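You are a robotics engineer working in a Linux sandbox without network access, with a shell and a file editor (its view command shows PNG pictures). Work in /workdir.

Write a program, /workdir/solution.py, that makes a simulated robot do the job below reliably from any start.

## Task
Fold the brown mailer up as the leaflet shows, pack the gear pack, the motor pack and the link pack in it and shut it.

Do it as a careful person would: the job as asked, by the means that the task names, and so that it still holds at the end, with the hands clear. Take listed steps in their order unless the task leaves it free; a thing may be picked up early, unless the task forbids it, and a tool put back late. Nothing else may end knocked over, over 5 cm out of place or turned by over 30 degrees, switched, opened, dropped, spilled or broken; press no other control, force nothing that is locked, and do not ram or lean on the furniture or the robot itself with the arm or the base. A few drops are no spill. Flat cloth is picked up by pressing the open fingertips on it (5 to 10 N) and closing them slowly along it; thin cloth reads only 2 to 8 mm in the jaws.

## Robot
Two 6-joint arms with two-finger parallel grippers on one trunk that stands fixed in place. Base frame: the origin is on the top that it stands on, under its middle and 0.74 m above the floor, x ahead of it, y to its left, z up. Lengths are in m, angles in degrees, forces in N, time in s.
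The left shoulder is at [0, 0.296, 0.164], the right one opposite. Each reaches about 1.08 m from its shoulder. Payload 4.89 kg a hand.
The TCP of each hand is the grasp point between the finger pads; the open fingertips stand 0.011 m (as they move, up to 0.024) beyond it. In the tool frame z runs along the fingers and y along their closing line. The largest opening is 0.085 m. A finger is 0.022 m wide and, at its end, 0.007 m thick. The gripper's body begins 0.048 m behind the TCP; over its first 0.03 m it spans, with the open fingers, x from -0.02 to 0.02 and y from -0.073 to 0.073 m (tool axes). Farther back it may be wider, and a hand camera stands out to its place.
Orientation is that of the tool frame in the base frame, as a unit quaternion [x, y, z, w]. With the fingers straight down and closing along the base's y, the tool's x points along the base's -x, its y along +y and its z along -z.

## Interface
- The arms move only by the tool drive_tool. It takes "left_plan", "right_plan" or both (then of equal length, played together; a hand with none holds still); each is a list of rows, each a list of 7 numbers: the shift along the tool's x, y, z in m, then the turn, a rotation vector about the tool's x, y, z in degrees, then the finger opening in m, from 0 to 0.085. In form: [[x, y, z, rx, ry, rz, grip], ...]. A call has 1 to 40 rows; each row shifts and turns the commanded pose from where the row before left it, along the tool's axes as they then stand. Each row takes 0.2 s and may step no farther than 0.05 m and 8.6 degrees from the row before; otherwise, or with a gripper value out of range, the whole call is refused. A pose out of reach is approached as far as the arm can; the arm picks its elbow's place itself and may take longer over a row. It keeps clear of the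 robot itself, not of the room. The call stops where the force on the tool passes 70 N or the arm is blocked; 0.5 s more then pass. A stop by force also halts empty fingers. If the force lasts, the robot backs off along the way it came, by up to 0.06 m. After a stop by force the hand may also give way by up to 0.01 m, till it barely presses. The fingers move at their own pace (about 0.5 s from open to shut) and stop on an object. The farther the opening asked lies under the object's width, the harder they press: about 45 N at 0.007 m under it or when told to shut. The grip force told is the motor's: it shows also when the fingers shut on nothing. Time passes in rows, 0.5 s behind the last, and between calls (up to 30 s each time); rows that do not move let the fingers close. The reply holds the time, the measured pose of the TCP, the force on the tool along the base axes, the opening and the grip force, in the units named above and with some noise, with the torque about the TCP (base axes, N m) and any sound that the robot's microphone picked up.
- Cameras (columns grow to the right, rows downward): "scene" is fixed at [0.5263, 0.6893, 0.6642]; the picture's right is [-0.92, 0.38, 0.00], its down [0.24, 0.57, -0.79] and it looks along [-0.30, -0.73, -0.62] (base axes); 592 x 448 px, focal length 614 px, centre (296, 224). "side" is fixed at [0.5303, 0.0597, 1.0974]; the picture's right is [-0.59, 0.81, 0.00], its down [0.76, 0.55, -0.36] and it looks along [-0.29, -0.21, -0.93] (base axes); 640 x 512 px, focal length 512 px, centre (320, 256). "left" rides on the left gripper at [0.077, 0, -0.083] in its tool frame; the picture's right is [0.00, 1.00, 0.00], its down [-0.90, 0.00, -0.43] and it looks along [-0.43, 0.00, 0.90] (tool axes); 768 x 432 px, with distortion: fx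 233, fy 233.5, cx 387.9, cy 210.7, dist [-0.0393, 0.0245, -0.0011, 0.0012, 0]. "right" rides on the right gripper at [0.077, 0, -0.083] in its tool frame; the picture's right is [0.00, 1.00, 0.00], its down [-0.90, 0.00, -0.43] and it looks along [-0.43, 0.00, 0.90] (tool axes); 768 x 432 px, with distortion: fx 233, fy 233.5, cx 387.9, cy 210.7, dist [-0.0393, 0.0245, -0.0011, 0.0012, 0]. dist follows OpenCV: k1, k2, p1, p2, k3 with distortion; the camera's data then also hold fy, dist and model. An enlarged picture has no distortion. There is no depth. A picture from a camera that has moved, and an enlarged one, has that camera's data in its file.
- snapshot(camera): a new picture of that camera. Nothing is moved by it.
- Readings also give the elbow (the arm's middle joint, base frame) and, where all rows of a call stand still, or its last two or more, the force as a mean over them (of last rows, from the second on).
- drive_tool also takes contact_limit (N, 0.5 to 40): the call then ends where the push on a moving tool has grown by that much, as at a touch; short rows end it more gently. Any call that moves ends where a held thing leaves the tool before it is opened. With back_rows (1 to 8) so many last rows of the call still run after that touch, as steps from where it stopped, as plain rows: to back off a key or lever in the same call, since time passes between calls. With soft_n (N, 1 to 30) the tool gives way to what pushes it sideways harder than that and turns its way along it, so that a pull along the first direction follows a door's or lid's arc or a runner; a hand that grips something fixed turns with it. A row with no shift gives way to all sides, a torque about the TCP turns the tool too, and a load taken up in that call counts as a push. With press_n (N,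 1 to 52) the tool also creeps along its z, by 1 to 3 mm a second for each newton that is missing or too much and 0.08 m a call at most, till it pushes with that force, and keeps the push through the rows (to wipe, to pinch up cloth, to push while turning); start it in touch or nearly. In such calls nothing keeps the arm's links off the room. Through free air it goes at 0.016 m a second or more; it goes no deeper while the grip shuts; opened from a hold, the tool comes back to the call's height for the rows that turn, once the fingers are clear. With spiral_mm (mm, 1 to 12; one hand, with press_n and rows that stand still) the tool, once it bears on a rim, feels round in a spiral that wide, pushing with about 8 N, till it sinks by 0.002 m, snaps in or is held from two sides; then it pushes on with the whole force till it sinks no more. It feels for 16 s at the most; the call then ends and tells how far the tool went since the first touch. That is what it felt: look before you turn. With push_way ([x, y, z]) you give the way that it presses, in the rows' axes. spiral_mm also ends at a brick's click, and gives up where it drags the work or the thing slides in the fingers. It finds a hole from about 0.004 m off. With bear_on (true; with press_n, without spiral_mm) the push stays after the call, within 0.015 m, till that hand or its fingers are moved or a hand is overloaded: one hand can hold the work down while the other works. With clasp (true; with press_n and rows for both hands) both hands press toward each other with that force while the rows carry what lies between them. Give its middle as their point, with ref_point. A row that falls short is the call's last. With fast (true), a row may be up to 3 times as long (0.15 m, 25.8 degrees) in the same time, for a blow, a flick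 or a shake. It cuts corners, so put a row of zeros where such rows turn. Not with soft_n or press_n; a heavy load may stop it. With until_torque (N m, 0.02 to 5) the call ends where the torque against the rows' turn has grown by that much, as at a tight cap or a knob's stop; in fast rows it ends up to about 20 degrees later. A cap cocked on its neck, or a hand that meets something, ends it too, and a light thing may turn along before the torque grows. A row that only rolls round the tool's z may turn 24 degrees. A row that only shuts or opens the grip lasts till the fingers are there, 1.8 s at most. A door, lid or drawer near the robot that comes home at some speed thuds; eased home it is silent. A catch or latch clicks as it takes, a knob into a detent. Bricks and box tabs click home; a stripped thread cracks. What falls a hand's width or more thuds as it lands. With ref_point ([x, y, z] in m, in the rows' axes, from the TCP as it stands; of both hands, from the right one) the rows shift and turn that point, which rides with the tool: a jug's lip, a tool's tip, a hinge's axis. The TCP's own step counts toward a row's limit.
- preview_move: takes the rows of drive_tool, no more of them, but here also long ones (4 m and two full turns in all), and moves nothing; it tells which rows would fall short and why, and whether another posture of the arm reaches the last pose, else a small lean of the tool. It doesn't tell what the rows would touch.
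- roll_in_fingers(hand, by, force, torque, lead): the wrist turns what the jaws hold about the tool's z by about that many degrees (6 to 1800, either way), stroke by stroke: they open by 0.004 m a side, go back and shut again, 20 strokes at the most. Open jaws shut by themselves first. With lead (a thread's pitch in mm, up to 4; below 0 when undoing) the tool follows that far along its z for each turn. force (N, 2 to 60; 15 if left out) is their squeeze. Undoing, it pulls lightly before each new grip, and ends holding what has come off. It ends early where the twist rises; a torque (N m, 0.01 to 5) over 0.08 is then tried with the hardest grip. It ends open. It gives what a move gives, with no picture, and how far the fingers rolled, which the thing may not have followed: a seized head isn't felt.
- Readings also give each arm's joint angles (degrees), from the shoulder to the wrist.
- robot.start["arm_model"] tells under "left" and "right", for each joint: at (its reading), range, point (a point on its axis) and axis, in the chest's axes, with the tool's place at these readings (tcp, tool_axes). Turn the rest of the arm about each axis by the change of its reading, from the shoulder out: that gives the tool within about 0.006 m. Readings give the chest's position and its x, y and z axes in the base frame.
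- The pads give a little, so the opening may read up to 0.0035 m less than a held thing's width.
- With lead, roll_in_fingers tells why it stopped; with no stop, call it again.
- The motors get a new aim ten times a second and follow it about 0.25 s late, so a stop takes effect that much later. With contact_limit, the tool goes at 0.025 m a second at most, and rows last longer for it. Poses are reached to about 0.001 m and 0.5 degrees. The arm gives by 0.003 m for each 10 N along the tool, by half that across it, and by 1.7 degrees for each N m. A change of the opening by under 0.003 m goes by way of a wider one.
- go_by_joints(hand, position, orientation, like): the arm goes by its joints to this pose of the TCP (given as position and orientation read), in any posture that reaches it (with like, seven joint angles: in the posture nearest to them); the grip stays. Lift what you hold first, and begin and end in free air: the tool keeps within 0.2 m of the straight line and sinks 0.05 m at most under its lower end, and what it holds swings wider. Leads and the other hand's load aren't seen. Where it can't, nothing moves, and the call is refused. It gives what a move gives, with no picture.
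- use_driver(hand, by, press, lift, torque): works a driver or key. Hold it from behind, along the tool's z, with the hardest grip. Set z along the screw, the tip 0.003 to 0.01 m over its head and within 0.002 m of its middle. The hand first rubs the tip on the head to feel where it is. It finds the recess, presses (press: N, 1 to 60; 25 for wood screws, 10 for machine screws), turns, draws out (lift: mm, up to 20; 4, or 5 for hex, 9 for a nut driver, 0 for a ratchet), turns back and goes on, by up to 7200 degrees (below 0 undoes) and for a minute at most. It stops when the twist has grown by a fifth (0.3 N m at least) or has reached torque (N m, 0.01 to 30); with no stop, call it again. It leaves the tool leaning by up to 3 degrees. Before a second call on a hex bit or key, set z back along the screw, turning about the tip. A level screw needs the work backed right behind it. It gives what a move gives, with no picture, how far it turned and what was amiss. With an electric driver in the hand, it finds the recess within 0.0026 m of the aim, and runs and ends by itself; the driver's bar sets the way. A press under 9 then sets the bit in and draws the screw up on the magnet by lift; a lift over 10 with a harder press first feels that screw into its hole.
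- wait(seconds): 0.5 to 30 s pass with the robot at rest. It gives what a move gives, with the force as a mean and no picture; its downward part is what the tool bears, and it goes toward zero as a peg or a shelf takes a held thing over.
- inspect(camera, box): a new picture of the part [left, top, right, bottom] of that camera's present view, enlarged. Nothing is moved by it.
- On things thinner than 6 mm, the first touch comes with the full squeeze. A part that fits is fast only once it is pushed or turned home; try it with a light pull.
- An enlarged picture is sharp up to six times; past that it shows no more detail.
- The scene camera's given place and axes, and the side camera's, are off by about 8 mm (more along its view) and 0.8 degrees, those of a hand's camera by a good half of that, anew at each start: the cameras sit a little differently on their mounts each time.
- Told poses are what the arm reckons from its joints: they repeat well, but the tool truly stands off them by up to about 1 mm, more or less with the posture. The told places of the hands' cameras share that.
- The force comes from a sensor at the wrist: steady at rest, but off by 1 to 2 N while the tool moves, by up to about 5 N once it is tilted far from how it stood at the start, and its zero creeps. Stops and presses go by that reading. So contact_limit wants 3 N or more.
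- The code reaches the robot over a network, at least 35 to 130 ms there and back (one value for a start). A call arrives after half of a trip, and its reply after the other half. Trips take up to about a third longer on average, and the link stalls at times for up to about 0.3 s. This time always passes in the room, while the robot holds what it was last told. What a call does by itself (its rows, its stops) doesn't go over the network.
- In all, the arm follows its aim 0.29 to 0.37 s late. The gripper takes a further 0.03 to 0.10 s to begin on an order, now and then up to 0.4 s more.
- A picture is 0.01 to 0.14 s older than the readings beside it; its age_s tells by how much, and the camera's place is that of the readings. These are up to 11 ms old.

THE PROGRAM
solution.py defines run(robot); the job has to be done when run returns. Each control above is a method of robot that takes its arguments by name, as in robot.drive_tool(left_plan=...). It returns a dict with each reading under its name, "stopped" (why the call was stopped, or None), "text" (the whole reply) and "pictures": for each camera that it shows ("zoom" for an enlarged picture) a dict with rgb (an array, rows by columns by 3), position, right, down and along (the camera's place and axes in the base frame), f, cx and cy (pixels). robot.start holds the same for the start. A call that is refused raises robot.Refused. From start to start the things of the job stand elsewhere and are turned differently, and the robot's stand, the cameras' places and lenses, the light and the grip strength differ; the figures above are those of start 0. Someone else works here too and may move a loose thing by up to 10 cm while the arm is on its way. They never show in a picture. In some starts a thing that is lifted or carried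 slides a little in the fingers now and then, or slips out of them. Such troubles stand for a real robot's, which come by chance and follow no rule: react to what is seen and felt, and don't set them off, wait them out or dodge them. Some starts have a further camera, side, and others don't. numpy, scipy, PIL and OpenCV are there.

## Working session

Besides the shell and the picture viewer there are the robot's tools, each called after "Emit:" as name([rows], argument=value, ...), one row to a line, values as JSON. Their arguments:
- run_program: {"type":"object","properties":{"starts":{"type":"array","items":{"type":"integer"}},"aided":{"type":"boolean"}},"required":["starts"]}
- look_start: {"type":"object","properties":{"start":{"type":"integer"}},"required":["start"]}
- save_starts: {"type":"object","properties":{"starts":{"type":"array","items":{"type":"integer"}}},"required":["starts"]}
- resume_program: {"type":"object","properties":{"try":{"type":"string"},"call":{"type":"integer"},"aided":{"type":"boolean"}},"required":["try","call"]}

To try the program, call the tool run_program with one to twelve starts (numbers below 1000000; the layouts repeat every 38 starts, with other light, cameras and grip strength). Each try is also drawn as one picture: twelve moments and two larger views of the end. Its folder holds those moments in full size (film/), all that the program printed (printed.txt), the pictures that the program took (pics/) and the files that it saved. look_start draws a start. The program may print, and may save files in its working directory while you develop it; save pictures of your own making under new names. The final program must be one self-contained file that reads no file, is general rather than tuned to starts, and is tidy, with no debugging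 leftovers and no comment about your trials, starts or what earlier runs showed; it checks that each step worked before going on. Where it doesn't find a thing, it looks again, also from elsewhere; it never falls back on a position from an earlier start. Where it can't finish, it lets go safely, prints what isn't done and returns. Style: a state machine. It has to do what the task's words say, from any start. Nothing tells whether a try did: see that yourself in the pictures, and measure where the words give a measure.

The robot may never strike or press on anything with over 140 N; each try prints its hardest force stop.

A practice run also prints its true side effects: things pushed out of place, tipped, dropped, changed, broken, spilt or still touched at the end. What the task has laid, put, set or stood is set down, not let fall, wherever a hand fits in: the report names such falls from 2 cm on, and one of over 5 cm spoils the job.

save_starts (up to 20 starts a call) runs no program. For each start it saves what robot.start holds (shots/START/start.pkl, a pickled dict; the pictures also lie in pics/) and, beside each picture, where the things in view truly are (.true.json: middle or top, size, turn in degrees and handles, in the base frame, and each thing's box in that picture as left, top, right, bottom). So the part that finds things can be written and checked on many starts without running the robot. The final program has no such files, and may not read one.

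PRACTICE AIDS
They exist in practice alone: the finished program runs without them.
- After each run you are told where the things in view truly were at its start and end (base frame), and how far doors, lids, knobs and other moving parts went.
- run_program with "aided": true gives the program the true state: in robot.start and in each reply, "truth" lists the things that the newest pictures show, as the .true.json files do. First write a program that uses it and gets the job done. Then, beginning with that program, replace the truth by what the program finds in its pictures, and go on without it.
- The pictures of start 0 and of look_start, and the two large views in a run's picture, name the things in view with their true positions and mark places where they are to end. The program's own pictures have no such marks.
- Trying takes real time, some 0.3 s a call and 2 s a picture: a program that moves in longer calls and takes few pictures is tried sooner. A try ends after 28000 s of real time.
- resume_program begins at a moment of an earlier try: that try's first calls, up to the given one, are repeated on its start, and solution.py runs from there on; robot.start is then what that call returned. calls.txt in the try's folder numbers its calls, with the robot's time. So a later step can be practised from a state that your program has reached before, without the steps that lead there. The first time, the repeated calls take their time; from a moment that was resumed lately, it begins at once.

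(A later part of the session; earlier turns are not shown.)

Emit:
run_program(starts=[52,53,56,61,62,64,256,228], aided=true)

```text
start 52: the program ran to its end; ended at 72 s after 38 calls; force stops 0; side effects: order is still touched; order back is still touched; picture: runs/039_start52/film.png
truly, at the start (base frame, m): brown mailer middle [0.279, -0.125, 0.002], turned 98.0 degrees; gear pack middle [0.328, -0.473, 0.008], turned 110.0 degrees; brown mailer inside top [0.275, -0.126, 0.003], turned 98.0 degrees; motor pack middle [0.368, 0.306, 0.009], turned 29.0 degrees; link pack middle [0.105, 0.211, 0.008], turned -30.0 degrees; brown mailer left front ear middle [0.398, -0.245, 0.002], turned to -0.0 degrees (shut 90.0, open 0.0); brown mailer left inner wall middle [0.309, -0.347, 0.002], turned to 0.0 degrees (shut 90.0, open 0.0); brown mailer left wall top middle [0.304, -0.308, 0.002], turned to 0.0 degrees (shut 90.0, open 0.0); brown mailer left outer wall middle [0.298, -0.269, 0.002], turned to 0.0 degrees (shut 90.0, open 0.0); brown mailer right front ear middle [0.362, 0.022, 0.002], turned to -0.0 degrees (shut 90.0, open 0.0); brown mailer front wall middle [0.381, -0.111, 0.002], turned to 0.0 degrees (shut 90.0, open 0.0); brown mailer right inner wall middle [0.249, 0.097, 0.002], turned to 0.0 degrees (shut 90.0, open 0.0); brown mailer left back ear middle [0.196, -0.272, 0.002], turned to 0.0 degrees (shut 90.0, open 0.0); brown mailer right wall top middle [0.254, 0.058, 0.002], turned to 0.0 degrees (shut 90.0, open 0.0); brown mailer right outer wall middle [0.26, 0.019, 0.002], turned to -0.0 degrees (shut 90.0, open 0.0)
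truly, at the end (base frame, m): brown mailer middle [0.278, -0.126, 0.002], turned 97.0 degrees; gear pack middle [0.328, -0.473, 0.008], turned 110.0 degrees; brown mailer inside top [0.274, -0.126, 0.003], turned 97.0 degrees; motor pack middle [0.401, 0.4, 0.009], turned 0.0 degrees; link pack middle [0.105, 0.211, 0.008], turned -30.0 degrees; brown mailer back wall middle [0.176, -0.139, 0.002], turned to -0.0 degrees (shut 90.0, open 0.0); brown mailer front wall middle [0.377, -0.113, 0.016], turned to 23.7 degrees (shut 90.0, open 0.0); brown mailer right back ear middle [0.16, -0.005, 0.002], turned to 0.1 degrees (shut 90.0, open 0.0); brown mailer right outer wall middle [0.26, 0.018, 0.002], turned to 0.0 degrees (shut 90.0, open 0.0); brown mailer left front ear middle [0.394, -0.247, 0.016], turned to -0.0 degrees (shut 90.0, open 0.0); brown mailer lid middle [0.076, -0.152, 0.002], turned to 0.0 degrees (shut 90.0, open 0.0); brown mailer right wall top middle [0.255, 0.058, 0.002], turned to -0.0 degrees (shut 90.0, open 0.0); brown mailer right lid wing middle [0.059, -0.029, 0.002], turned to 0.1 degrees (shut 90.0, open 0.0); brown mailer right front ear middle [0.359, 0.021, 0.016], turned to 0.0 degrees (shut 90.0, open 0.0); brown mailer left back ear middle [0.195, -0.273, 0.002], turned to 0.0 degrees (shut 90.0, open 0.0); brown mailer right inner wall middle [0.25, 0.097, 0.002], turned to -0.0 degrees (shut 90.0, open 0.0)
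truly, parts that move: brown mailer left front ear turns from 90 (shut) to 0 (open) degrees: -0 at the start, -0 to -0 on the way, -0 at the end; brown mailer left inner wall turns from 90 (shut) to 0 (open) degrees: 0 at the start, 0 to 0 on the way, 0 at the end; brown mailer left wall top turns from 90 (shut) to 0 (open) degrees: 0 at the start, 0 to 0 on the way, 0 at the end; brown mailer left outer wall turns from 90 (shut) to 0 (open) degrees: 0 at the start, 0 to 0 on the way, 0 at the end; brown mailer right front ear turns from 90 (shut) to 0 (open) degrees: -0 at the start, -0 to -0 on the way, 0 at the end; brown mailer front wall turns from 90 (shut) to 0 (open) degrees: 0 at the start, 0 to 52.9 on the way, 23.7 at the end; brown mailer right inner wall turns from 90 (shut) to 0 (open) degrees: 0 at the start, 0 to 0 on the way, -0 at the end; brown mailer left back ear turns from 90 (shut) to 0 (open) degrees: 0 at the start, 0 to 0 on the way, 0 at the end

start 53: the program ran to its end; ended at 33 s after 24 calls; force stops 0; side effects: order is still touched; order back is still touched; picture: runs/039_start53/film.png
truly, at the start (base frame, m): brown mailer middle [0.279, 0.087, 0.002], turned 116.0 degrees; gear pack middle [0.1, -0.259, 0.008], turned -110.0 degrees; brown mailer inside top [0.276, 0.085, 0.003], turned 116.0 degrees; motor pack middle [0.297, 0.376, 0.009], turned 67.0 degrees; link pack middle [0.286, 0.534, 0.008], turned -144.0 degrees; brown mailer left front ear middle [0.431, 0.011, 0.002], turned to -0.0 degrees (shut 90.0, open 0.0); brown mailer front wall middle [0.372, 0.133, 0.002], turned to 0.0 degrees (shut 90.0, open 0.0); brown mailer left outer wall middle [0.344, -0.043, 0.002], turned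 to -0.0 degrees (shut 90.0, open 0.0); brown mailer left wall top middle [0.361, -0.078, 0.002], turned to 0.0 degrees (shut 90.0, open 0.0); brown mailer left inner wall middle [0.379, -0.114, 0.002], turned to 0.0 degrees (shut 90.0, open 0.0); brown mailer right front ear middle [0.311, 0.253, 0.002], turned to -0.0 degrees (shut 90.0, open 0.0); brown mailer left back ear middle [0.248, -0.079, 0.002], turned to 0.0 degrees (shut 90.0, open 0.0); brown mailer back wall middle [0.187, 0.041, 0.002], turned to -0.0 degrees (shut 90.0, open 0.0); brown mailer right outer wall middle [0.215, 0.217, 0.002], turned to -0.0 degrees (shut 90.0, open 0.0); brown mailer right wall top middle [0.197, 0.253, 0.002], turned to 0.0 degrees (shut 90.0, open 0.0); brown mailer right inner wall middle [0.18, 0.288, 0.002], turned to 0.0 degrees (shut 90.0, open 0.0)
truly, at the end (base frame, m): brown mailer middle [0.279, 0.087, 0.002], turned 117.0 degrees; gear pack middle [0.1, -0.259, 0.008], turned -110.0 degrees; brown mailer inside top [0.275, 0.086, 0.003], turned 117.0 degrees; motor pack middle [0.297, 0.376, 0.009], turned 67.0 degrees; link pack middle [0.286, 0.534, 0.008], turned -144.0 degrees; brown mailer back wall middle [0.187, 0.041, 0.002], turned to -0.0 degrees (shut 90.0, open 0.0); brown mailer front wall middle [0.368, 0.132, 0.016], turned to 23.8 degrees (shut 90.0, open 0.0); brown mailer left back ear middle [0.248, -0.079, 0.002], turned to 0.1 degrees (shut 90.0, open 0.0); brown mailer left outer wall middle [0.344, -0.042, 0.002], turned to 0.0 degrees (shut 90.0, open 0.0); brown mailer right front ear middle [0.307, 0.252, 0.016], turned to -0.0 degrees (shut 90.0, open 0.0); brown mailer lid middle [0.096, -0.004, 0.002], turned to 0.0 degrees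 (shut 90.0, open 0.0); brown mailer left wall top middle [0.362, -0.078, 0.002], turned to -0.0 degrees (shut 90.0, open 0.0); brown mailer left lid wing middle [0.151, -0.116, 0.002], turned to 0.1 degrees (shut 90.0, open 0.0); brown mailer left front ear middle [0.428, 0.011, 0.016], turned to 0.0 degrees (shut 90.0, open 0.0); brown mailer left inner wall middle [0.379, -0.113, 0.002], turned to -0.0 degrees (shut 90.0, open 0.0); brown mailer right back ear middle [0.127, 0.163, 0.002], turned to 0.0 degrees (shut 90.0, open 0.0)
truly, parts that move: brown mailer left front ear turns from 90 (shut) to 0 (open) degrees: -0 at the start, -0 to -0 on the way, 0 at the end; brown mailer front wall turns from 90 (shut) to 0 (open) degrees: 0 at the start, 0 to 53.4 on the way, 23.8 at the end; brown mailer left outer wall turns from 90 (shut) to 0 (open) degrees: -0 at the start, -0 to -0 on the way, 0 at the end; brown mailer left wall top turns from 90 (shut) to 0 (open) degrees: 0 at the start, 0 to 0 on the way, -0 at the end; brown mailer left inner wall turns from 90 (shut) to 0 (open) degrees: 0 at the start, 0 to 0 on the way, -0 at the end; brown mailer right front ear turns from 90 (shut) to 0 (open) degrees: -0 at the start, -0 to -0 on the way, -0 at the end; brown mailer left back ear turns from 90 (shut) to 0 (open) degrees: 0 at the start, 0 to 0.1 on the way, 0.1 at the end; brown mailer back wall turns from 90 (shut) to 0 (open) degrees: -0 at the start, -0 to -0 on the way, -0 at the end

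start 56: the program ran to its end; ended at 67 s after 38 calls; force stops 0; side effects: order is still touched; order back is still touched; picture: runs/039_start56/film.png
truly, at the start (base frame, m): brown mailer middle [0.287, -0.113, 0.002], turned 110.0 degrees; gear pack middle [0.329, -0.514, 0.008], turned 113.0 degrees; brown mailer inside top [0.283, -0.114, 0.003], turned 110.0 degrees; motor pack middle [0.326, 0.222, 0.009], turned -99.0 degrees; link pack middle [0.133, 0.29, 0.008], turned 80.0 degrees; brown mailer right front ear middle [0.337, 0.049, 0.002], turned to -0.0 degrees (shut 90.0, open 0.0); brown mailer front wall middle [0.384, -0.078, 0.002], turned to 0.0 degrees (shut 90.0, open 0.0); brown mailer right outer wall middle [0.238, 0.024, 0.002], turned to -0.0 degrees (shut 90.0, open 0.0); brown mailer right wall top middle [0.224, 0.061, 0.002], turned to 0.0 degrees (shut 90.0, open 0.0); brown mailer right inner wall middle [0.211, 0.098, 0.002], turned to 0.0 degrees (shut 90.0, open 0.0); brown mailer left inner wall middle [0.363, -0.324, 0.002], turned to 0.0 degrees (shut 90.0, open 0.0); brown mailer left front ear middle [0.429, -0.205, 0.002], turned to -0.0 degrees (shut 90.0, open 0.0); brown mailer left wall top middle [0.35, -0.287, 0.002], turned to 0.0 degrees (shut 90.0, open 0.0)
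truly, at the end (base frame, m): brown mailer middle [0.287, -0.113, 0.002], turned 110.0 degrees; gear pack middle [0.329, -0.514, 0.008], turned 113.0 degrees; brown mailer inside top [0.283, -0.115, 0.003], turned 110.0 degrees; motor pack middle [0.401, 0.4, 0.009], turned 180.0 degrees; link pack middle [0.133, 0.29, 0.008], turned 80.0 degrees; brown mailer back wall middle [0.189, -0.148, 0.002], turned to -0.0 degrees (shut 90.0, open 0.0); brown mailer front wall middle [0.381, -0.08, 0.016], turned to 23.3 degrees (shut 90.0, open 0.0); brown mailer right back ear middle [0.146, -0.02, 0.002], turned to 0.1 degrees (shut 90.0, open 0.0); brown mailer right outer wall middle [0.238, 0.023, 0.002], turned to 0.0 degrees (shut 90.0, open 0.0); brown mailer left front ear middle [0.425, -0.208, 0.015], turned to -0.0 degrees (shut 90.0, open 0.0); brown mailer lid middle [0.094, -0.182, 0.002], turned to 0.0 degrees (shut 90.0, open 0.0); brown mailer right wall top middle [0.225, 0.061, 0.002], turned to -0.0 degrees (shut 90.0, open 0.0); brown mailer right lid wing middle [0.052, -0.065, 0.002], turned to 0.1 degrees (shut 90.0, open 0.0); brown mailer right front ear middle [0.335, 0.047, 0.015], turned to 0.0 degrees (shut 90.0, open 0.0); brown mailer right inner wall middle [0.212, 0.098, 0.002], turned to -0.0 degrees (shut 90.0, open 0.0); brown mailer left back ear middle [0.236, -0.275, 0.002], turned to 0.0 degrees (shut 90.0, open 0.0)
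truly, parts that move: brown mailer right front ear turns from 90 (shut) to 0 (open) degrees: -0 at the start, -0 to -0 on the way, 0 at the end; brown mailer front wall turns from 90 (shut) to 0 (open) degrees: 0 at the start, 0 to 52.5 on the way, 23.3 at the end; brown mailer right outer wall turns from 90 (shut) to 0 (open) degrees: -0 at the start, -0 to -0 on the way, 0 at the end; brown mailer right wall top turns from 90 (shut) to 0 (open) degrees: 0 at the start, 0 to 0 on the way, -0 at the end; brown mailer right inner wall turns from 90 (shut) to 0 (open) degrees: 0 at the start, 0 to 0 on the way, -0 at the end; brown mailer left inner wall turns from 90 (shut) to 0 (open) degrees: 0 at the start, 0 to 0 on the way, 0 at the end; brown mailer left front ear turns from 90 (shut) to 0 (open) degrees: -0 at the start, -0 to -0 on the way, -0 at the end; brown mailer left wall top turns from 90 (shut) to 0 (open) degrees: 0 at the start, 0 to 0 on the way, 0 at the end

start 61: the program ran to its end; ended at 79 s after 54 calls; force stops 0; side effects: order is still touched; order back is still touched; picture: runs/039_start61/film.png
truly, at the start (base frame, m): brown mailer middle [0.318, -0.01, 0.002], turned 109.0 degrees; gear pack middle [0.264, -0.379, 0.008], turned -116.0 degrees; brown mailer inside top [0.314, -0.012, 0.003], turned 109.0 degrees; motor pack middle [0.406, 0.272, 0.009], turned 96.0 degrees; link pack middle [0.228, 0.337, 0.008], turned 18.0 degrees; brown mailer left front ear middle [0.458, -0.105, 0.002], turned to -0.0 degrees (shut 90.0, open 0.0); brown mailer right front ear middle [0.37, 0.15, 0.002], turned to -0.0 degrees (shut 90.0, open 0.0); brown mailer left wall top middle [0.378, -0.185, 0.002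], turned to 0.0 degrees (shut 90.0, open 0.0); brown mailer front wall middle [0.415, 0.023, 0.002], turned to 0.0 degrees (shut 90.0, open 0.0); brown mailer left outer wall middle [0.365, -0.147, 0.002], turned to 0.0 degrees (shut 90.0, open 0.0); brown mailer left inner wall middle [0.39, -0.222, 0.002], turned to 0.0 degrees (shut 90.0, open 0.0); brown mailer left back ear middle [0.265, -0.171, 0.002], turned to 0.0 degrees (shut 90.0, open 0.0); brown mailer right outer wall middle [0.27, 0.127, 0.002], turned to -0.0 degrees (shut 90.0, open 0.0); brown mailer right wall top middle [0.257, 0.165, 0.002], turned to 0.0 degrees (shut 90.0, open 0.0); brown mailer right inner wall middle [0.245, 0.202, 0.002], turned to 0.0 degrees (shut 90.0, open 0.0); brown mailer back wall middle [0.22, -0.044, 0.002], turned to -0.0 degrees (shut 90.0, open 0.0)
truly, at the end (base frame, m): brown mailer middle [0.317, -0.01, 0.002], turned 109.0 degrees; gear pack middle [0.264, -0.379, 0.008], turned -116.0 degrees; brown mailer inside top [0.313, -0.011, 0.003], turned 109.0 degrees; motor pack middle [0.4, 0.401, 0.009], turned 0.0 degrees; link pack middle [0.228, 0.337, 0.008], turned 18.0 degrees; brown mailer back wall middle [0.22, -0.044, 0.002], turned to -0.0 degrees (shut 90.0, open 0.0); brown mailer front wall middle [0.411, 0.023, 0.016], turned to 23.5 degrees (shut 90.0, open 0.0); brown mailer left back ear middle [0.265, -0.171, 0.002], turned to 0.1 degrees (shut 90.0, open 0.0); brown mailer left outer wall middle [0.365, -0.147, 0.002], turned to 0.0 degrees (shut 90.0, open 0.0); brown mailer right front ear middle [0.366, 0.15, 0.016], turned to -0.0 degrees (shut 90.0, open 0.0); brown mailer lid middle [0.124, -0.077, 0.002], turned to 0.0 degrees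 (shut 90.0, open 0.0); brown mailer left wall top middle [0.378, -0.185, 0.002], turned to -0.0 degrees (shut 90.0, open 0.0); brown mailer left lid wing middle [0.164, -0.195, 0.002], turned to 0.1 degrees (shut 90.0, open 0.0); brown mailer left front ear middle [0.455, -0.105, 0.016], turned to 0.0 degrees (shut 90.0, open 0.0); brown mailer left inner wall middle [0.391, -0.222, 0.002], turned to -0.0 degrees (shut 90.0, open 0.0); brown mailer right back ear middle [0.177, 0.084, 0.002], turned to 0.0 degrees (shut 90.0, open 0.0)
truly, parts that move: brown mailer left front ear turns from 90 (shut) to 0 (open) degrees: -0 at the start, -0 to -0 on the way, 0 at the end; brown mailer right front ear turns from 90 (shut) to 0 (open) degrees: -0 at the start, -0 to -0 on the way, -0 at the end; brown mailer left wall top turns from 90 (shut) to 0 (open) degrees: 0 at the start, 0 to 0 on the way, -0 at the end; brown mailer front wall turns from 90 (shut) to 0 (open) degrees: 0 at the start, 0 to 53 on the way, 23.5 at the end; brown mailer left outer wall turns from 90 (shut) to 0 (open) degrees: 0 at the start, 0 to 0 on the way, 0 at the end; brown mailer left inner wall turns from 90 (shut) to 0 (open) degrees: 0 at the start, 0 to 0 on the way, -0 at the end; brown mailer left back ear turns from 90 (shut) to 0 (open) degrees: 0 at the start, 0 to 0.1 on the way, 0.1 at the end; brown mailer right outer wall turns from 90 (shut) to 0 (open) degrees: -0 at the start, -0 to -0 on the way, 0 at the end

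start 62: the program ran to its end; ended at 86 s after 54 calls; force stops 0; side effects: order is still touched; order back is still touched; picture: runs/039_start62/film.png
truly, at the start (base frame, m): brown mailer middle [0.301, -0.043, 0.002], turned 84.0 degrees; gear pack middle [0.341, -0.376, 0.008], turned -134.0 degrees; brown mailer inside top [0.297, -0.043, 0.003], turned 84.0 degrees; motor pack middle [0.361, 0.336, 0.009], turned 80.0 degrees; link pack middle [0.056, 0.197, 0.008], turned 122.0 degrees; brown mailer left front ear middle [0.387, -0.189, 0.002], turned to -0.0 degrees (shut 90.0, open 0.0); brown mailer right front ear middle [0.417, 0.08, 0.002], turned to -0.0 degrees (shut 90.0, open 0.0); brown mailer right inner wall middle [0.325, 0.179, 0.002], turned to 0.0 degrees (shut 90.0, open 0.0); brown mailer right wall top middle [0.321, 0.14, 0.002], turned to 0.0 degrees (shut 90.0, open 0.0); brown mailer front wall middle [0.403, -0.055, 0.002], turned to 0.0 degrees (shut 90.0, open 0.0); brown mailer right outer wall middle [0.317, 0.101, 0.002], turned to -0.0 degrees (shut 90.0, open 0.0); brown mailer left outer wall middle [0.285, -0.188, 0.002], turned to 0.0 degrees (shut 90.0, open 0.0); brown mailer left wall top middle [0.28, -0.227, 0.002], turned to 0.0 degrees (shut 90.0, open 0.0); brown mailer left inner wall middle [0.276, -0.266, 0.002], turned to 0.0 degrees (shut 90.0, open 0.0); brown mailer right back ear middle [0.214, 0.102, 0.002], turned to 0.0 degrees (shut 90.0, open 0.0); brown mailer left back ear middle [0.185, -0.167, 0.002], turned to 0.0 degrees (shut 90.0, open 0.0)
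truly, at the end (base frame, m): brown mailer middle [0.3, -0.043, 0.002], turned 84.0 degrees; gear pack middle [0.341, -0.376, 0.008], turned -134.0 degrees; brown mailer inside top [0.296, -0.042, 0.003], turned 84.0 degrees; motor pack middle [0.401, 0.4, 0.009], turned 0.0 degrees; link pack middle [0.056, 0.197, 0.008], turned 122.0 degrees; brown mailer back wall middle [0.198, -0.032, 0.002], turned to -0.0 degrees (shut 90.0, open 0.0); brown mailer front wall middle [0.4, -0.053, 0.016], turned to 23.4 degrees (shut 90.0, open 0.0); brown mailer left back ear middle [0.185, -0.166, 0.002], turned to 0.1 degrees (shut 90.0, open 0.0); brown mailer left outer wall middle [0.285, -0.187, 0.002], turned to 0.0 degrees (shut 90.0, open 0.0); brown mailer right front ear middle [0.413, 0.081, 0.016], turned to -0.0 degrees (shut 90.0, open 0.0); brown mailer lid middle [0.097, -0.021, 0.002], turned to 0.0 degrees (shut 90.0, open 0.0); brown mailer left wall top middle [0.281, -0.227, 0.002], turned to -0.0 degrees (shut 90.0, open 0.0); brown mailer left lid wing middle [0.083, -0.145, 0.002], turned to 0.1 degrees (shut 90.0, open 0.0); brown mailer left front ear middle [0.384, -0.188, 0.016], turned to 0.0 degrees (shut 90.0, open 0.0); brown mailer left inner wall middle [0.277, -0.266, 0.002], turned to -0.0 degrees (shut 90.0, open 0.0); brown mailer right back ear middle [0.213, 0.102, 0.002], turned to 0.0 degrees (shut 90.0, open 0.0)
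truly, parts that move: brown mailer left front ear turns from 90 (shut) to 0 (open) degrees: -0 at the start, -0 to -0 on the way, 0 at the end; brown mailer right front ear turns from 90 (shut) to 0 (open) degrees: -0 at the start, -0 to -0 on the way, -0 at the end; brown mailer right inner wall turns from 90 (shut) to 0 (open) degrees: 0 at the start, 0 to 0 on the way, 0 at the end; brown mailer right wall top turns from 90 (shut) to 0 (open) degrees: 0 at the start, 0 to 0 on the way, 0 at the end; brown mailer front wall turns from 90 (shut) to 0 (open) degrees: 0 at the start, 0 to 52.5 on the way, 23.4 at the end; brown mailer right outer wall turns from 90 (shut) to 0 (open) degrees: -0 at the start, -0 to -0 on the way, 0 at the end; brown mailer left outer wall turns from 90 (shut) to 0 (open) degrees: 0 at the start, 0 to 0 on the way, 0 at the end; brown mailer left wall top turns from 90 (shut) to 0 (open) degrees: 0 at the start, 0 to 0 on the way, -0 at the end

start 64: the program ran to its end; ended at 81 s after 55 calls; force stops 0; side effects: order is still touched; order back is still touched; picture: runs/039_start64/film.png
truly, at the start (base frame, m): brown mailer middle [0.299, 0.046, 0.002], turned 81.0 degrees; gear pack middle [0.272, -0.313, 0.008], turned -145.0 degrees; brown mailer inside top [0.295, 0.047, 0.003], turned 81.0 degrees; motor pack middle [0.241, 0.388, 0.009], turned 155.0 degrees; link pack middle [0.021, 0.273, 0.008], turned 134.0 degrees; brown mailer front wall middle [0.4, 0.03, 0.002], turned to 0.0 degrees (shut 90.0, open 0.0); brown mailer left front ear middle [0.378, -0.103, 0.002], turned to -0.0 degrees (shut 90.0, open 0.0); brown mailer right front ear middle [0.42, 0.164, 0.002], turned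 to -0.0 degrees (shut 90.0, open 0.0); brown mailer left outer wall middle [0.276, -0.097, 0.002], turned to 0.0 degrees (shut 90.0, open 0.0); brown mailer right outer wall middle [0.321, 0.19, 0.002], turned to -0.0 degrees (shut 90.0, open 0.0); brown mailer left wall top middle [0.27, -0.136, 0.002], turned to 0.0 degrees (shut 90.0, open 0.0); brown mailer right wall top middle [0.328, 0.229, 0.002], turned to 0.0 degrees (shut 90.0, open 0.0); brown mailer left inner wall middle [0.264, -0.175, 0.002], turned to 0.0 degrees (shut 90.0, open 0.0); brown mailer back wall middle [0.197, 0.062, 0.002], turned to -0.0 degrees (shut 90.0, open 0.0); brown mailer right inner wall middle [0.334, 0.268, 0.002], turned to 0.0 degrees (shut 90.0, open 0.0); brown mailer left back ear middle [0.178, -0.071, 0.002], turned to 0.0 degrees (shut 90.0, open 0.0)
truly, at the end (base frame, m): brown mailer middle [0.299, 0.047, 0.002], turned 81.0 degrees; gear pack middle [0.401, -0.425, 0.008], turned -90.0 degrees; brown mailer inside top [0.295, 0.048, 0.003], turned 81.0 degrees; motor pack middle [0.241, 0.388, 0.009], turned 155.0 degrees; link pack middle [0.021, 0.273, 0.008], turned 134.0 degrees; brown mailer back wall middle [0.197, 0.063, 0.002], turned to -0.0 degrees (shut 90.0, open 0.0); brown mailer front wall middle [0.398, 0.032, 0.013], turned to 18.8 degrees (shut 90.0, open 0.0); brown mailer left back ear middle [0.178, -0.071, 0.002], turned to 0.1 degrees (shut 90.0, open 0.0); brown mailer left outer wall middle [0.277, -0.096, 0.002], turned to 0.0 degrees (shut 90.0, open 0.0); brown mailer right front ear middle [0.418, 0.165, 0.013], turned to -0.0 degrees (shut 90.0, open 0.0); brown mailer lid middle [0.097, 0.078, 0.002], turned to 0.0 degrees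 (shut 90.0, open 0.0); brown mailer left wall top middle [0.271, -0.136, 0.002], turned to -0.0 degrees (shut 90.0, open 0.0); brown mailer left lid wing middle [0.077, -0.045, 0.002], turned to 0.1 degrees (shut 90.0, open 0.0); brown mailer left inner wall middle [0.265, -0.175, 0.002], turned to -0.0 degrees (shut 90.0, open 0.0); brown mailer left front ear middle [0.377, -0.102, 0.013], turned to 0.0 degrees (shut 90.0, open 0.0); brown mailer right back ear middle [0.219, 0.196, 0.002], turned to 0.0 degrees (shut 90.0, open 0.0)
truly, parts that move: brown mailer front wall turns from 90 (shut) to 0 (open) degrees: 0 at the start, 0 to 18.8 on the way, 18.8 at the end; brown mailer left front ear turns from 90 (shut) to 0 (open) degrees: -0 at the start, -0 to -0 on the way, 0 at the end; brown mailer right front ear turns from 90 (shut) to 0 (open) degrees: -0 at the start, -0 to -0 on the way, -0 at the end; brown mailer left outer wall turns from 90 (shut) to 0 (open) degrees: 0 at the start, 0 to 0 on the way, 0 at the end; brown mailer right outer wall turns from 90 (shut) to 0 (open) degrees: -0 at the start, -0 to -0 on the way, -0 at the end; brown mailer left wall top turns from 90 (shut) to 0 (open) degrees: 0 at the start, 0 to 0 on the way, -0 at the end; brown mailer right wall top turns from 90 (shut) to 0 (open) degrees: 0 at the start, 0 to 0 on the way, 0 at the end; brown mailer left inner wall turns from 90 (shut) to 0 (open) degrees: 0 at the start, 0 to 0 on the way, -0 at the end

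start 256: the program ran to its end; ended at 64 s after 38 calls; force stops 0; side effects: order is still touched; order back is still touched; picture: runs/039_start256/film.png
truly, at the start (base frame, m): brown mailer middle [0.317, -0.052, 0.002], turned 95.0 degrees; gear pack middle [0.238, -0.429, 0.008], turned 64.0 degrees; brown mailer inside top [0.313, -0.053, 0.003], turned 95.0 degrees; motor pack middle [0.075, 0.229, 0.009], turned -67.0 degrees; link pack middle [0.277, 0.267, 0.008], turned 107.0 degrees; brown mailer right front ear middle [0.407, 0.091, 0.002], turned to -0.0 degrees (shut 90.0, open 0.0); brown mailer left front ear middle [0.43, -0.178, 0.002], turned to -0.0 degrees (shut 90.0, open 0.0); brown mailer front wall middle [0.42, -0.044, 0.002], turned to 0.0 degrees (shut 90.0, open 0.0); brown mailer left inner wall middle [0.337, -0.276, 0.002], turned to 0.0 degrees (shut 90.0, open 0.0); brown mailer right wall top middle [0.301, 0.132, 0.002], turned to 0.0 degrees (shut 90.0, open 0.0); brown mailer right inner wall middle [0.298, 0.171, 0.002], turned to 0.0 degrees (shut 90.0, open 0.0); brown mailer right outer wall middle [0.305, 0.092, 0.002], turned to -0.0 degrees (shut 90.0, open 0.0); brown mailer left wall top middle [0.333, -0.237, 0.002], turned to 0.0 degrees (shut 90.0, open 0.0); brown mailer left outer wall middle [0.33, -0.197, 0.002], turned to 0.0 degrees (shut 90.0, open 0.0)
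truly, at the end (base frame, m): brown mailer middle [0.317, -0.052, 0.002], turned 95.0 degrees; gear pack middle [0.238, -0.429, 0.008], turned 64.0 degrees; brown mailer inside top [0.313, -0.052, 0.003], turned 95.0 degrees; motor pack middle [0.075, 0.229, 0.009], turned -67.0 degrees; link pack middle [0.4, 0.399, 0.008], turned -1.0 degrees; brown mailer back wall middle [0.214, -0.062, 0.002], turned to -0.0 degrees (shut 90.0, open 0.0); brown mailer front wall middle [0.418, -0.043, 0.01], turned to 13.4 degrees (shut 90.0, open 0.0); brown mailer left back ear middle [0.228, -0.196, 0.002], turned to 0.1 degrees (shut 90.0, open 0.0); brown mailer left outer wall middle [0.33, -0.197, 0.002], turned to 0.0 degrees (shut 90.0, open 0.0); brown mailer right front ear middle [0.405, 0.092, 0.01], turned to -0.0 degrees (shut 90.0, open 0.0); brown mailer lid middle [0.113, -0.071, 0.002], turned to 0.0 degrees (shut 90.0, open 0.0); brown mailer left wall top middle [0.334, -0.236, 0.002], turned to -0.0 degrees (shut 90.0, open 0.0); brown mailer left lid wing middle [0.124, -0.195, 0.002], turned to 0.1 degrees (shut 90.0, open 0.0); brown mailer left front ear middle [0.43, -0.177, 0.01], turned to 0.0 degrees (shut 90.0, open 0.0); brown mailer left inner wall middle [0.337, -0.275, 0.002], turned to -0.0 degrees (shut 90.0, open 0.0); brown mailer right back ear middle [0.203, 0.073, 0.002], turned to 0.0 degrees (shut 90.0, open 0.0)
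truly, parts that move: brown mailer right front ear turns from 90 (shut) to 0 (open) degrees: -0 at the start, -0 to -0 on the way, -0 at the end; brown mailer left front ear turns from 90 (shut) to 0 (open) degrees: -0 at the start, -0 to -0 on the way, 0 at the end; brown mailer front wall turns from 90 (shut) to 0 (open) degrees: 0 at the start, 0 to 13.4 on the way, 13.4 at the end; brown mailer left inner wall turns from 90 (shut) to 0 (open) degrees: 0 at the start, 0 to 0 on the way, -0 at the end; brown mailer right wall top turns from 90 (shut) to 0 (open) degrees: 0 at the start, 0 to 0 on the way, 0 at the end; brown mailer right inner wall turns from 90 (shut) to 0 (open) degrees: 0 at the start, 0 to 0 on the way, 0 at the end; brown mailer right outer wall turns from 90 (shut) to 0 (open) degrees: -0 at the start, -0 to -0 on the way, -0 at the end; brown mailer left wall top turns from 90 (shut) to 0 (open) degrees: 0 at the start, 0 to 0 on the way, -0 at the end

start 228: the program ran to its end; ended at 86 s after 55 calls; force stops 0; side effects: order is still touched; order back is still touched; picture: runs/039_start228/film.png
truly, at the start (base frame, m): brown mailer middle [0.245, -0.135, 0.002], turned 128.0 degrees; gear pack middle [0.276, -0.502, 0.008], turned 122.0 degrees; brown mailer inside top [0.242, -0.137, 0.003], turned 128.0 degrees; motor pack middle [0.227, 0.138, 0.009], turned -25.0 degrees; link pack middle [0.197, 0.305, 0.008], turned 176.0 degrees; brown mailer left inner wall middle [0.382, -0.312, 0.002], turned to 0.0 degrees (shut 90.0, open 0.0); brown mailer left wall top middle [0.358, -0.281, 0.002], turned to 0.0 degrees (shut 90.0, open 0.0); brown mailer left outer wall middle [0.334, -0.249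, 0.002], turned to 0.0 degrees (shut 90.0, open 0.0); brown mailer left front ear middle [0.408, -0.179, 0.002], turned to -0.0 degrees (shut 90.0, open 0.0); brown mailer left back ear middle [0.247, -0.304, 0.002], turned to 0.0 degrees (shut 90.0, open 0.0); brown mailer front wall middle [0.326, -0.072, 0.002], turned to 0.0 degrees (shut 90.0, open 0.0); brown mailer left lid wing middle [0.159, -0.359, 0.002], turned to 0.0 degrees (shut 90.0, open 0.0); brown mailer right front ear middle [0.242, 0.034, 0.002], turned to -0.0 degrees (shut 90.0, open 0.0)
truly, at the end (base frame, m): brown mailer middle [0.244, -0.136, 0.002], turned 127.0 degrees; gear pack middle [0.276, -0.502, 0.008], turned 122.0 degrees; brown mailer inside top [0.241, -0.139, 0.003], turned 127.0 degrees; motor pack middle [0.402, 0.4, 0.009], turned -180.0 degrees; link pack middle [0.197, 0.305, 0.008], turned 176.0 degrees; brown mailer back wall middle [0.163, -0.199, 0.002], turned to -0.0 degrees (shut 90.0, open 0.0); brown mailer left front ear middle [0.405, -0.184, 0.016], turned to -0.0 degrees (shut 90.0, open 0.0); brown mailer front wall middle [0.323, -0.076, 0.016], turned to 24.3 degrees (shut 90.0, open 0.0); brown mailer right back ear middle [0.082, -0.091, 0.002], turned to 0.0 degrees (shut 90.0, open 0.0); brown mailer lid middle [0.082, -0.261, 0.002], turned to 0.0 degrees (shut 90.0, open 0.0); brown mailer right outer wall middle [0.156, -0.021, 0.002], turned to 0.0 degrees (shut 90.0, open 0.0); brown mailer left back ear middle [0.246, -0.305, 0.002], turned to 0.0 degrees (shut 90.0, open 0.0); brown mailer right lid wing middle [0.006, -0.162, 0.002], turned to 0.1 degrees (shut 90.0, open 0.0); brown mailer left outer wall middle [0.333, -0.251, 0.002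], turned to 0.0 degrees (shut 90.0, open 0.0); brown mailer right wall top middle [0.132, 0.01, 0.002], turned to -0.0 degrees (shut 90.0, open 0.0); brown mailer right front ear middle [0.241, 0.031, 0.016], turned to 0.0 degrees (shut 90.0, open 0.0)
truly, parts that move: brown mailer left inner wall turns from 90 (shut) to 0 (open) degrees: 0 at the start, 0 to 0 on the way, 0 at the end; brown mailer left wall top turns from 90 (shut) to 0 (open) degrees: 0 at the start, 0 to 0 on the way, -0 at the end; brown mailer left outer wall turns from 90 (shut) to 0 (open) degrees: 0 at the start, 0 to 0 on the way, 0 at the end; brown mailer left front ear turns from 90 (shut) to 0 (open) degrees: -0 at the start, -0 to -0 on the way, -0 at the end; brown mailer left back ear turns from 90 (shut) to 0 (open) degrees: 0 at the start, 0 to 0 on the way, 0 at the end; brown mailer front wall turns from 90 (shut) to 0 (open) degrees: 0 at the start, 0 to 54.1 on the way, 24.3 at the end; brown mailer left lid wing turns from 90 (shut) to 0 (open) degrees: 0 at the start, 0 to 0 on the way, 0 at the end; brown mailer right front ear turns from 90 (shut) to 0 (open) degrees: -0 at the start, -0 to -0 on the way, 0 at the end
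```

```bash
cd /workdir; for r in runs/039_* ; do echo "## $r"; sed 's/ *$//' $r/printed.txt | awk '/rub_up|RUB/{print}' | sed 's/  */ /g; s/ w0//; s/[LR]FE=-*[0-9]*//g; s/rub_up//' | awk '{if($1!="RUB"){$1="";$2=""};print}' | cut -c1-70 | tail -n +2 | tr '\n' ';' | cut -c1-900; echo; done; cat /tmp/o1.txt /tmp/o2.txt | cut -c1-250
```

```text
## runs/039_start228
  R(-75.2,-156.9,0.1) F(-1,-0,1) TOUCH |;  R(-75.1,-150.0,0.9) F(-0,1,0) TOUCH | brown(245,-136,2,128,0);  R(-75.0,-149.9,0.5) F(-1,-3,-0) |;  R(-75.0,-149.9,1.3) F(-1,-7,0) | FW=1;  R(-74.1,-122.2,59.7) F(-3,-6,2) | brown(244,-136,2,127,0) FW=54;  R(-72.8,-172.5,23.8) F(-0,-0,1) | FW=24;RUB True 464;

## runs/039_start256
  L(42.7,-158.7,1.2) F(0,1,-0) |;  L(42.7,-151.6,1.6) F(1,-0,1) TOUCH |;  L(42.7,-151.5,2.1) F(-1,-6,-0) |;  L(42.9,-151.3,2.0) F(1,-10,-1) |;  L(43.2,-118.3,58.9) F(1,1,-1) | FW=13;  L(43.5,-170.7,24.4) F(0,1,-1) |;RUB False 464;

## runs/039_start52
  R(-46.3,-156.0,-0.5) F(-0,0,2) TOUCH |;  R(-45.7,-149.7,0.4) F(-0,-1,2) TOUCH |;  R(-45.7,-149.7,-0.1) F(-1,-5,2) |;  R(-45.7,-149.7,0.4) F(-2,-11,2) |;  R(-43.0,-121.6,59.5) F(-2,-7,7) | brown(278,-126,2,97,0) FW=53;  R(-41.4,-172.0,24.1) F(0,1,2) | FW=24;RUB True 464;

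## runs/039_start53
  L(45.6,-157.2,0.4) F(0,-0,1) TOUCH |;  L(45.3,-151.2,1.0) F(0,-2,0) TOUCH |;  L(45.1,-151.2,1.1) F(1,-6,0) |;  L(45.2,-151.1,1.0) F(1,-8,0) |;  L(43.3,-122.0,60.0) F(1,-7,5) | brown(279,87,2,117,0) FW=53;  L(42.0,-171.6,24.8) F(0,-0,0) | FW=24;RUB True 414;

## runs/039_start56
  R(-47.1,-155.3,0.2) F(-0,0,1) TOUCH |;  R(-46.4,-150.4,0.7) F(0,-0,0) TOUCH |;  R(-46.3,-150.4,0.6) F(-0,-4,1) |;  R(-46.4,-150.4,0.7) F(-1,-8,0) |;  R(-46.7,-120.9,59.3) F(-2,-7,4) | FW=52;  R(-46.1,-170.6,24.2) F(-0,0,0) | FW=23;RUB True 464;

## runs/039_start61
  L(45.0,-154.6,-0.7) F(0,-0,2) TOUCH |;  L(45.9,-149.4,0.0) F(0,-1,0) TOUCH |;  L(45.5,-149.2,-0.3) F(0,-7,0) |;  L(45.5,-149.3,0.5) F(-0,-10,0) |;  L(44.9,-120.1,59.1) F(0,-8,4) | brown(317,-10,2,109,0) FW=53;  L(44.4,-170.5,24.8) F(0,-0,1) | FW=24;RUB True 464;

## runs/039_start62
  L(42.6,-157.4,0.1) F(0,-1,0) TOUCH |;  L(42.5,-150.5,0.9) F(0,-1,-0) TOUCH |;  L(42.7,-150.5,0.5) F(-0,-5,0) |;  L(42.7,-150.5,1.2) F(1,-11,0) |;  L(43.3,-121.6,59.8) F(0,-6,3) | brown(300,-43,2,84,0) FW=52;  L(42.6,-171.6,24.1) F(-0,-1,0) | FW=23;RUB True 462;

## runs/039_start64
  L(44.5,-155.3,-0.4) F(-0,0,1) |;  L(45.0,-150.2,0.8) F(0,-1,1) TOUCH |;  L(45.1,-150.2,0.5) F(1,-6,1) |;  L(44.0,-150.2,1.4) F(1,-11,0) | brown(299,47,2,81,0) FW=1;  L(43.4,-117.3,57.5) F(-0,-0,0) | FW=19;  L(44.6,-169.4,24.8) F(-0,0,0) |;RUB False 462;

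FRONT_WALL work 17 rub_up OK [] ['brown(228,-68,2,84,0)']
FRONT_WALL work 19 rub_up OK [] ['brown(228,-68,2,84,0)']
FRONT_WALL work 21 rub_up OK [] ['brown(228,-67,2,84,0)']
FRONT_WALL work 22 rub_up OK [] ['brown(226,-68,2,84,0)']
FRONT_WALL work 23 rub_up OK [] ['brown(228,-68,2,84,0)']
FRONT_WALL work 25 pry OK [] ['brown(228,-68,2,84,0)']
FRONT_WALL work 26 pry OK [] ['brown(228,-68,2,84,0)']
FRONT_WALL work 27 pry OK [] ['brown(228,-67,2,84,0)']
FRONT_WALL work 28 pry OK [] ['brown(228,-68,2,84,0)']
BACK_WALL work 3 slide OK [] ['brown(324,0,2,-90,0)']
BACK_WALL work 4 pinch OK [] ['brown(324,0,2,-90,0)']
BACK_WALL work 5 slide FAIL ['all: the mailer does not look as it should', 'all: the mailer does not look as it should', 'all: the mailer does not look as it should', 'all: the mailer does not look as it should', 'all: the mailer does not look as it 
BACK_WALL work 8 hold_down OK [] ['brown(324,0,2,-90,0)']
BACK_WALL work 12 raise_back OK [] ['brown(324,0,2,-90,0)']
BACK_WALL work 13 raise_back OK [] ['brown(324,0,2,-90,0)']
BACK_WALL work 14 raise_back OK [] ['brown(324,0,2,-90,0)']
BACK_WALL work 15 crease_wall OK [] ['brown(312,4,2,-97,0)']
BACK_WALL work 16 crease_wall OK [] ['brown(324,0,2,-90,0)']
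BACK_WALL work 17 raise_back OK [] ['brown(324,0,2,-90,0)']
BACK_WALL work 18 raise_back OK [] ['brown(324,0,2,-90,0)']
RIGHT_EARS work 5 fold_ear OK [] ['brown(322,2,2,-92,0)']
RIGHT_EARS work 6 fold_ear OK [] ['brown(323,1,2,-92,0)']
RIGHT_EARS work 7 fold_ear OK [] ['brown(323,1,2,-92,0)']
RIGHT_EARS work 9 fold_ear OK [] ['brown(322,2,2,-92,0)']
LEFT_OUTER work 9 rub_up OK [] ['brown(321,-2,2,-92,0)'] LIW=25
LEFT_OUTER work 10 rub_up FAIL ['e left side wall: the fingertip met no rim', 'e left side wall: the fingertip met no rim', 'e left side wall: the fingertip met no rim', 'e left side wall: the fingertip met no rim', 'e left side wall: the fingertip m
LEFT_OUTER work 11 rub_up FAIL ['e left side wall: the fingertip met no rim', 'e left side wall: the fingertip met no rim', 'e left side wall: the fingertip met no rim', 'e left side wall: the fingertip met no rim', 'e left side wall: the fingertip m
LEFT_OUTER work 16 pry FAIL ['e left side wall: the fingertip met no rim', 'e left side wall: the fingertip met no rim', 'e left side wall: the fingertip met no rim', 'e left side wall: the fingertip met no rim', 'e left side wall: the fingertip met 
LEFT_OUTER work 17 crease_inner FAIL ['e left side wall: the fingertip met no rim', 'e left side wall: the fingertip met no rim', 'e left side wall: the fingertip met no rim', 'e left side wall: the fingertip met no rim', 'e left side wall: the finge
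LEFT_OUTER work 18 let_go FAIL ['e left side wall: the fingertip met no rim', 'e left side wall: the fingertip met no rim', 'e left side wall: the fingertip met no rim', 'e left side wall: the fingertip met no rim', 'e left side wall: the fingertip m
LID work 3 raise_lid OK [] ['brown(327,-2,2,-91,0)'] LIW=90 RIW=90
LID work 4 pinch OK [] ['brown(328,-4,2,-90,0)'] LIW=90 RIW=90
LID work 5 raise_lid OK [] ['brown(325,-1,2,-91,0)'] LIW=90 RIW=90
LID work 6 raise_lid OK [] ['brown(326,-2,2,-90,0)'] LIW=90 RIW=90
RIGHT_WING work 2 hold_lid OK [] ['brown(348,5,2,-91,0)'] LIW=90 RIW=90
RIGHT_WING work 3 hold_lid OK [] ['brown(348,4,2,-91,0)'] LIW=90 RIW=90
RIGHT_WING work 4 pinch OK [] ['brown(347,4,2,-91,0)'] LIW=90 RIW=90
RIGHT_WING work 6 fold_wing OK [] ['brown(348,4,2,-91,0)'] LIW=90 RIW=90
RIGHT_WING work 7 fold_wing OK [] ['brown(346,1,2,-90,0)'] LIW=90 RIW=90
RIGHT_WING work 8 fold_wing OK [] ['brown(350,5,2,-91,0)'] LIW=90 RIW=90
SHUT work 1 back_stop OK [] ['brown(370,0,2,-91,0)'] LIW=90 RIW=90
SHUT work 2 back_stop OK [] ['brown(370,0,2,-90,0)'] LIW=90 RIW=90
SHUT work 3 back_stop OK [] ['brown(370,0,2,-90,0)'] LIW=90 RIW=90
SHUT work 5 hold_lid OK [] ['brown(370,0,2,-90,0)'] LIW=90 RIW=90
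SHUT work 6 hold_lid OK [] ['brown(370,0,2,-91,0)'] LIW=90 RIW=90
SHUT work 8 fold_tuck FAIL ['the fingers did not close on the tuck flap', 'the fingers did not close on the tuck flap', 'the fingers did not close on the tuck flap', 'the fingers did not close on the tuck flap', 'the fingers did not close on the tuck
SHUT work 9 fold_tuck FAIL ['the fingers did not close on the tuck flap', 'the fingers did not close on the tuck flap', 'the fingers did not close on the tuck flap', 'the fingers did not close on the tuck flap', 'the fingers did not close on the tuck
```

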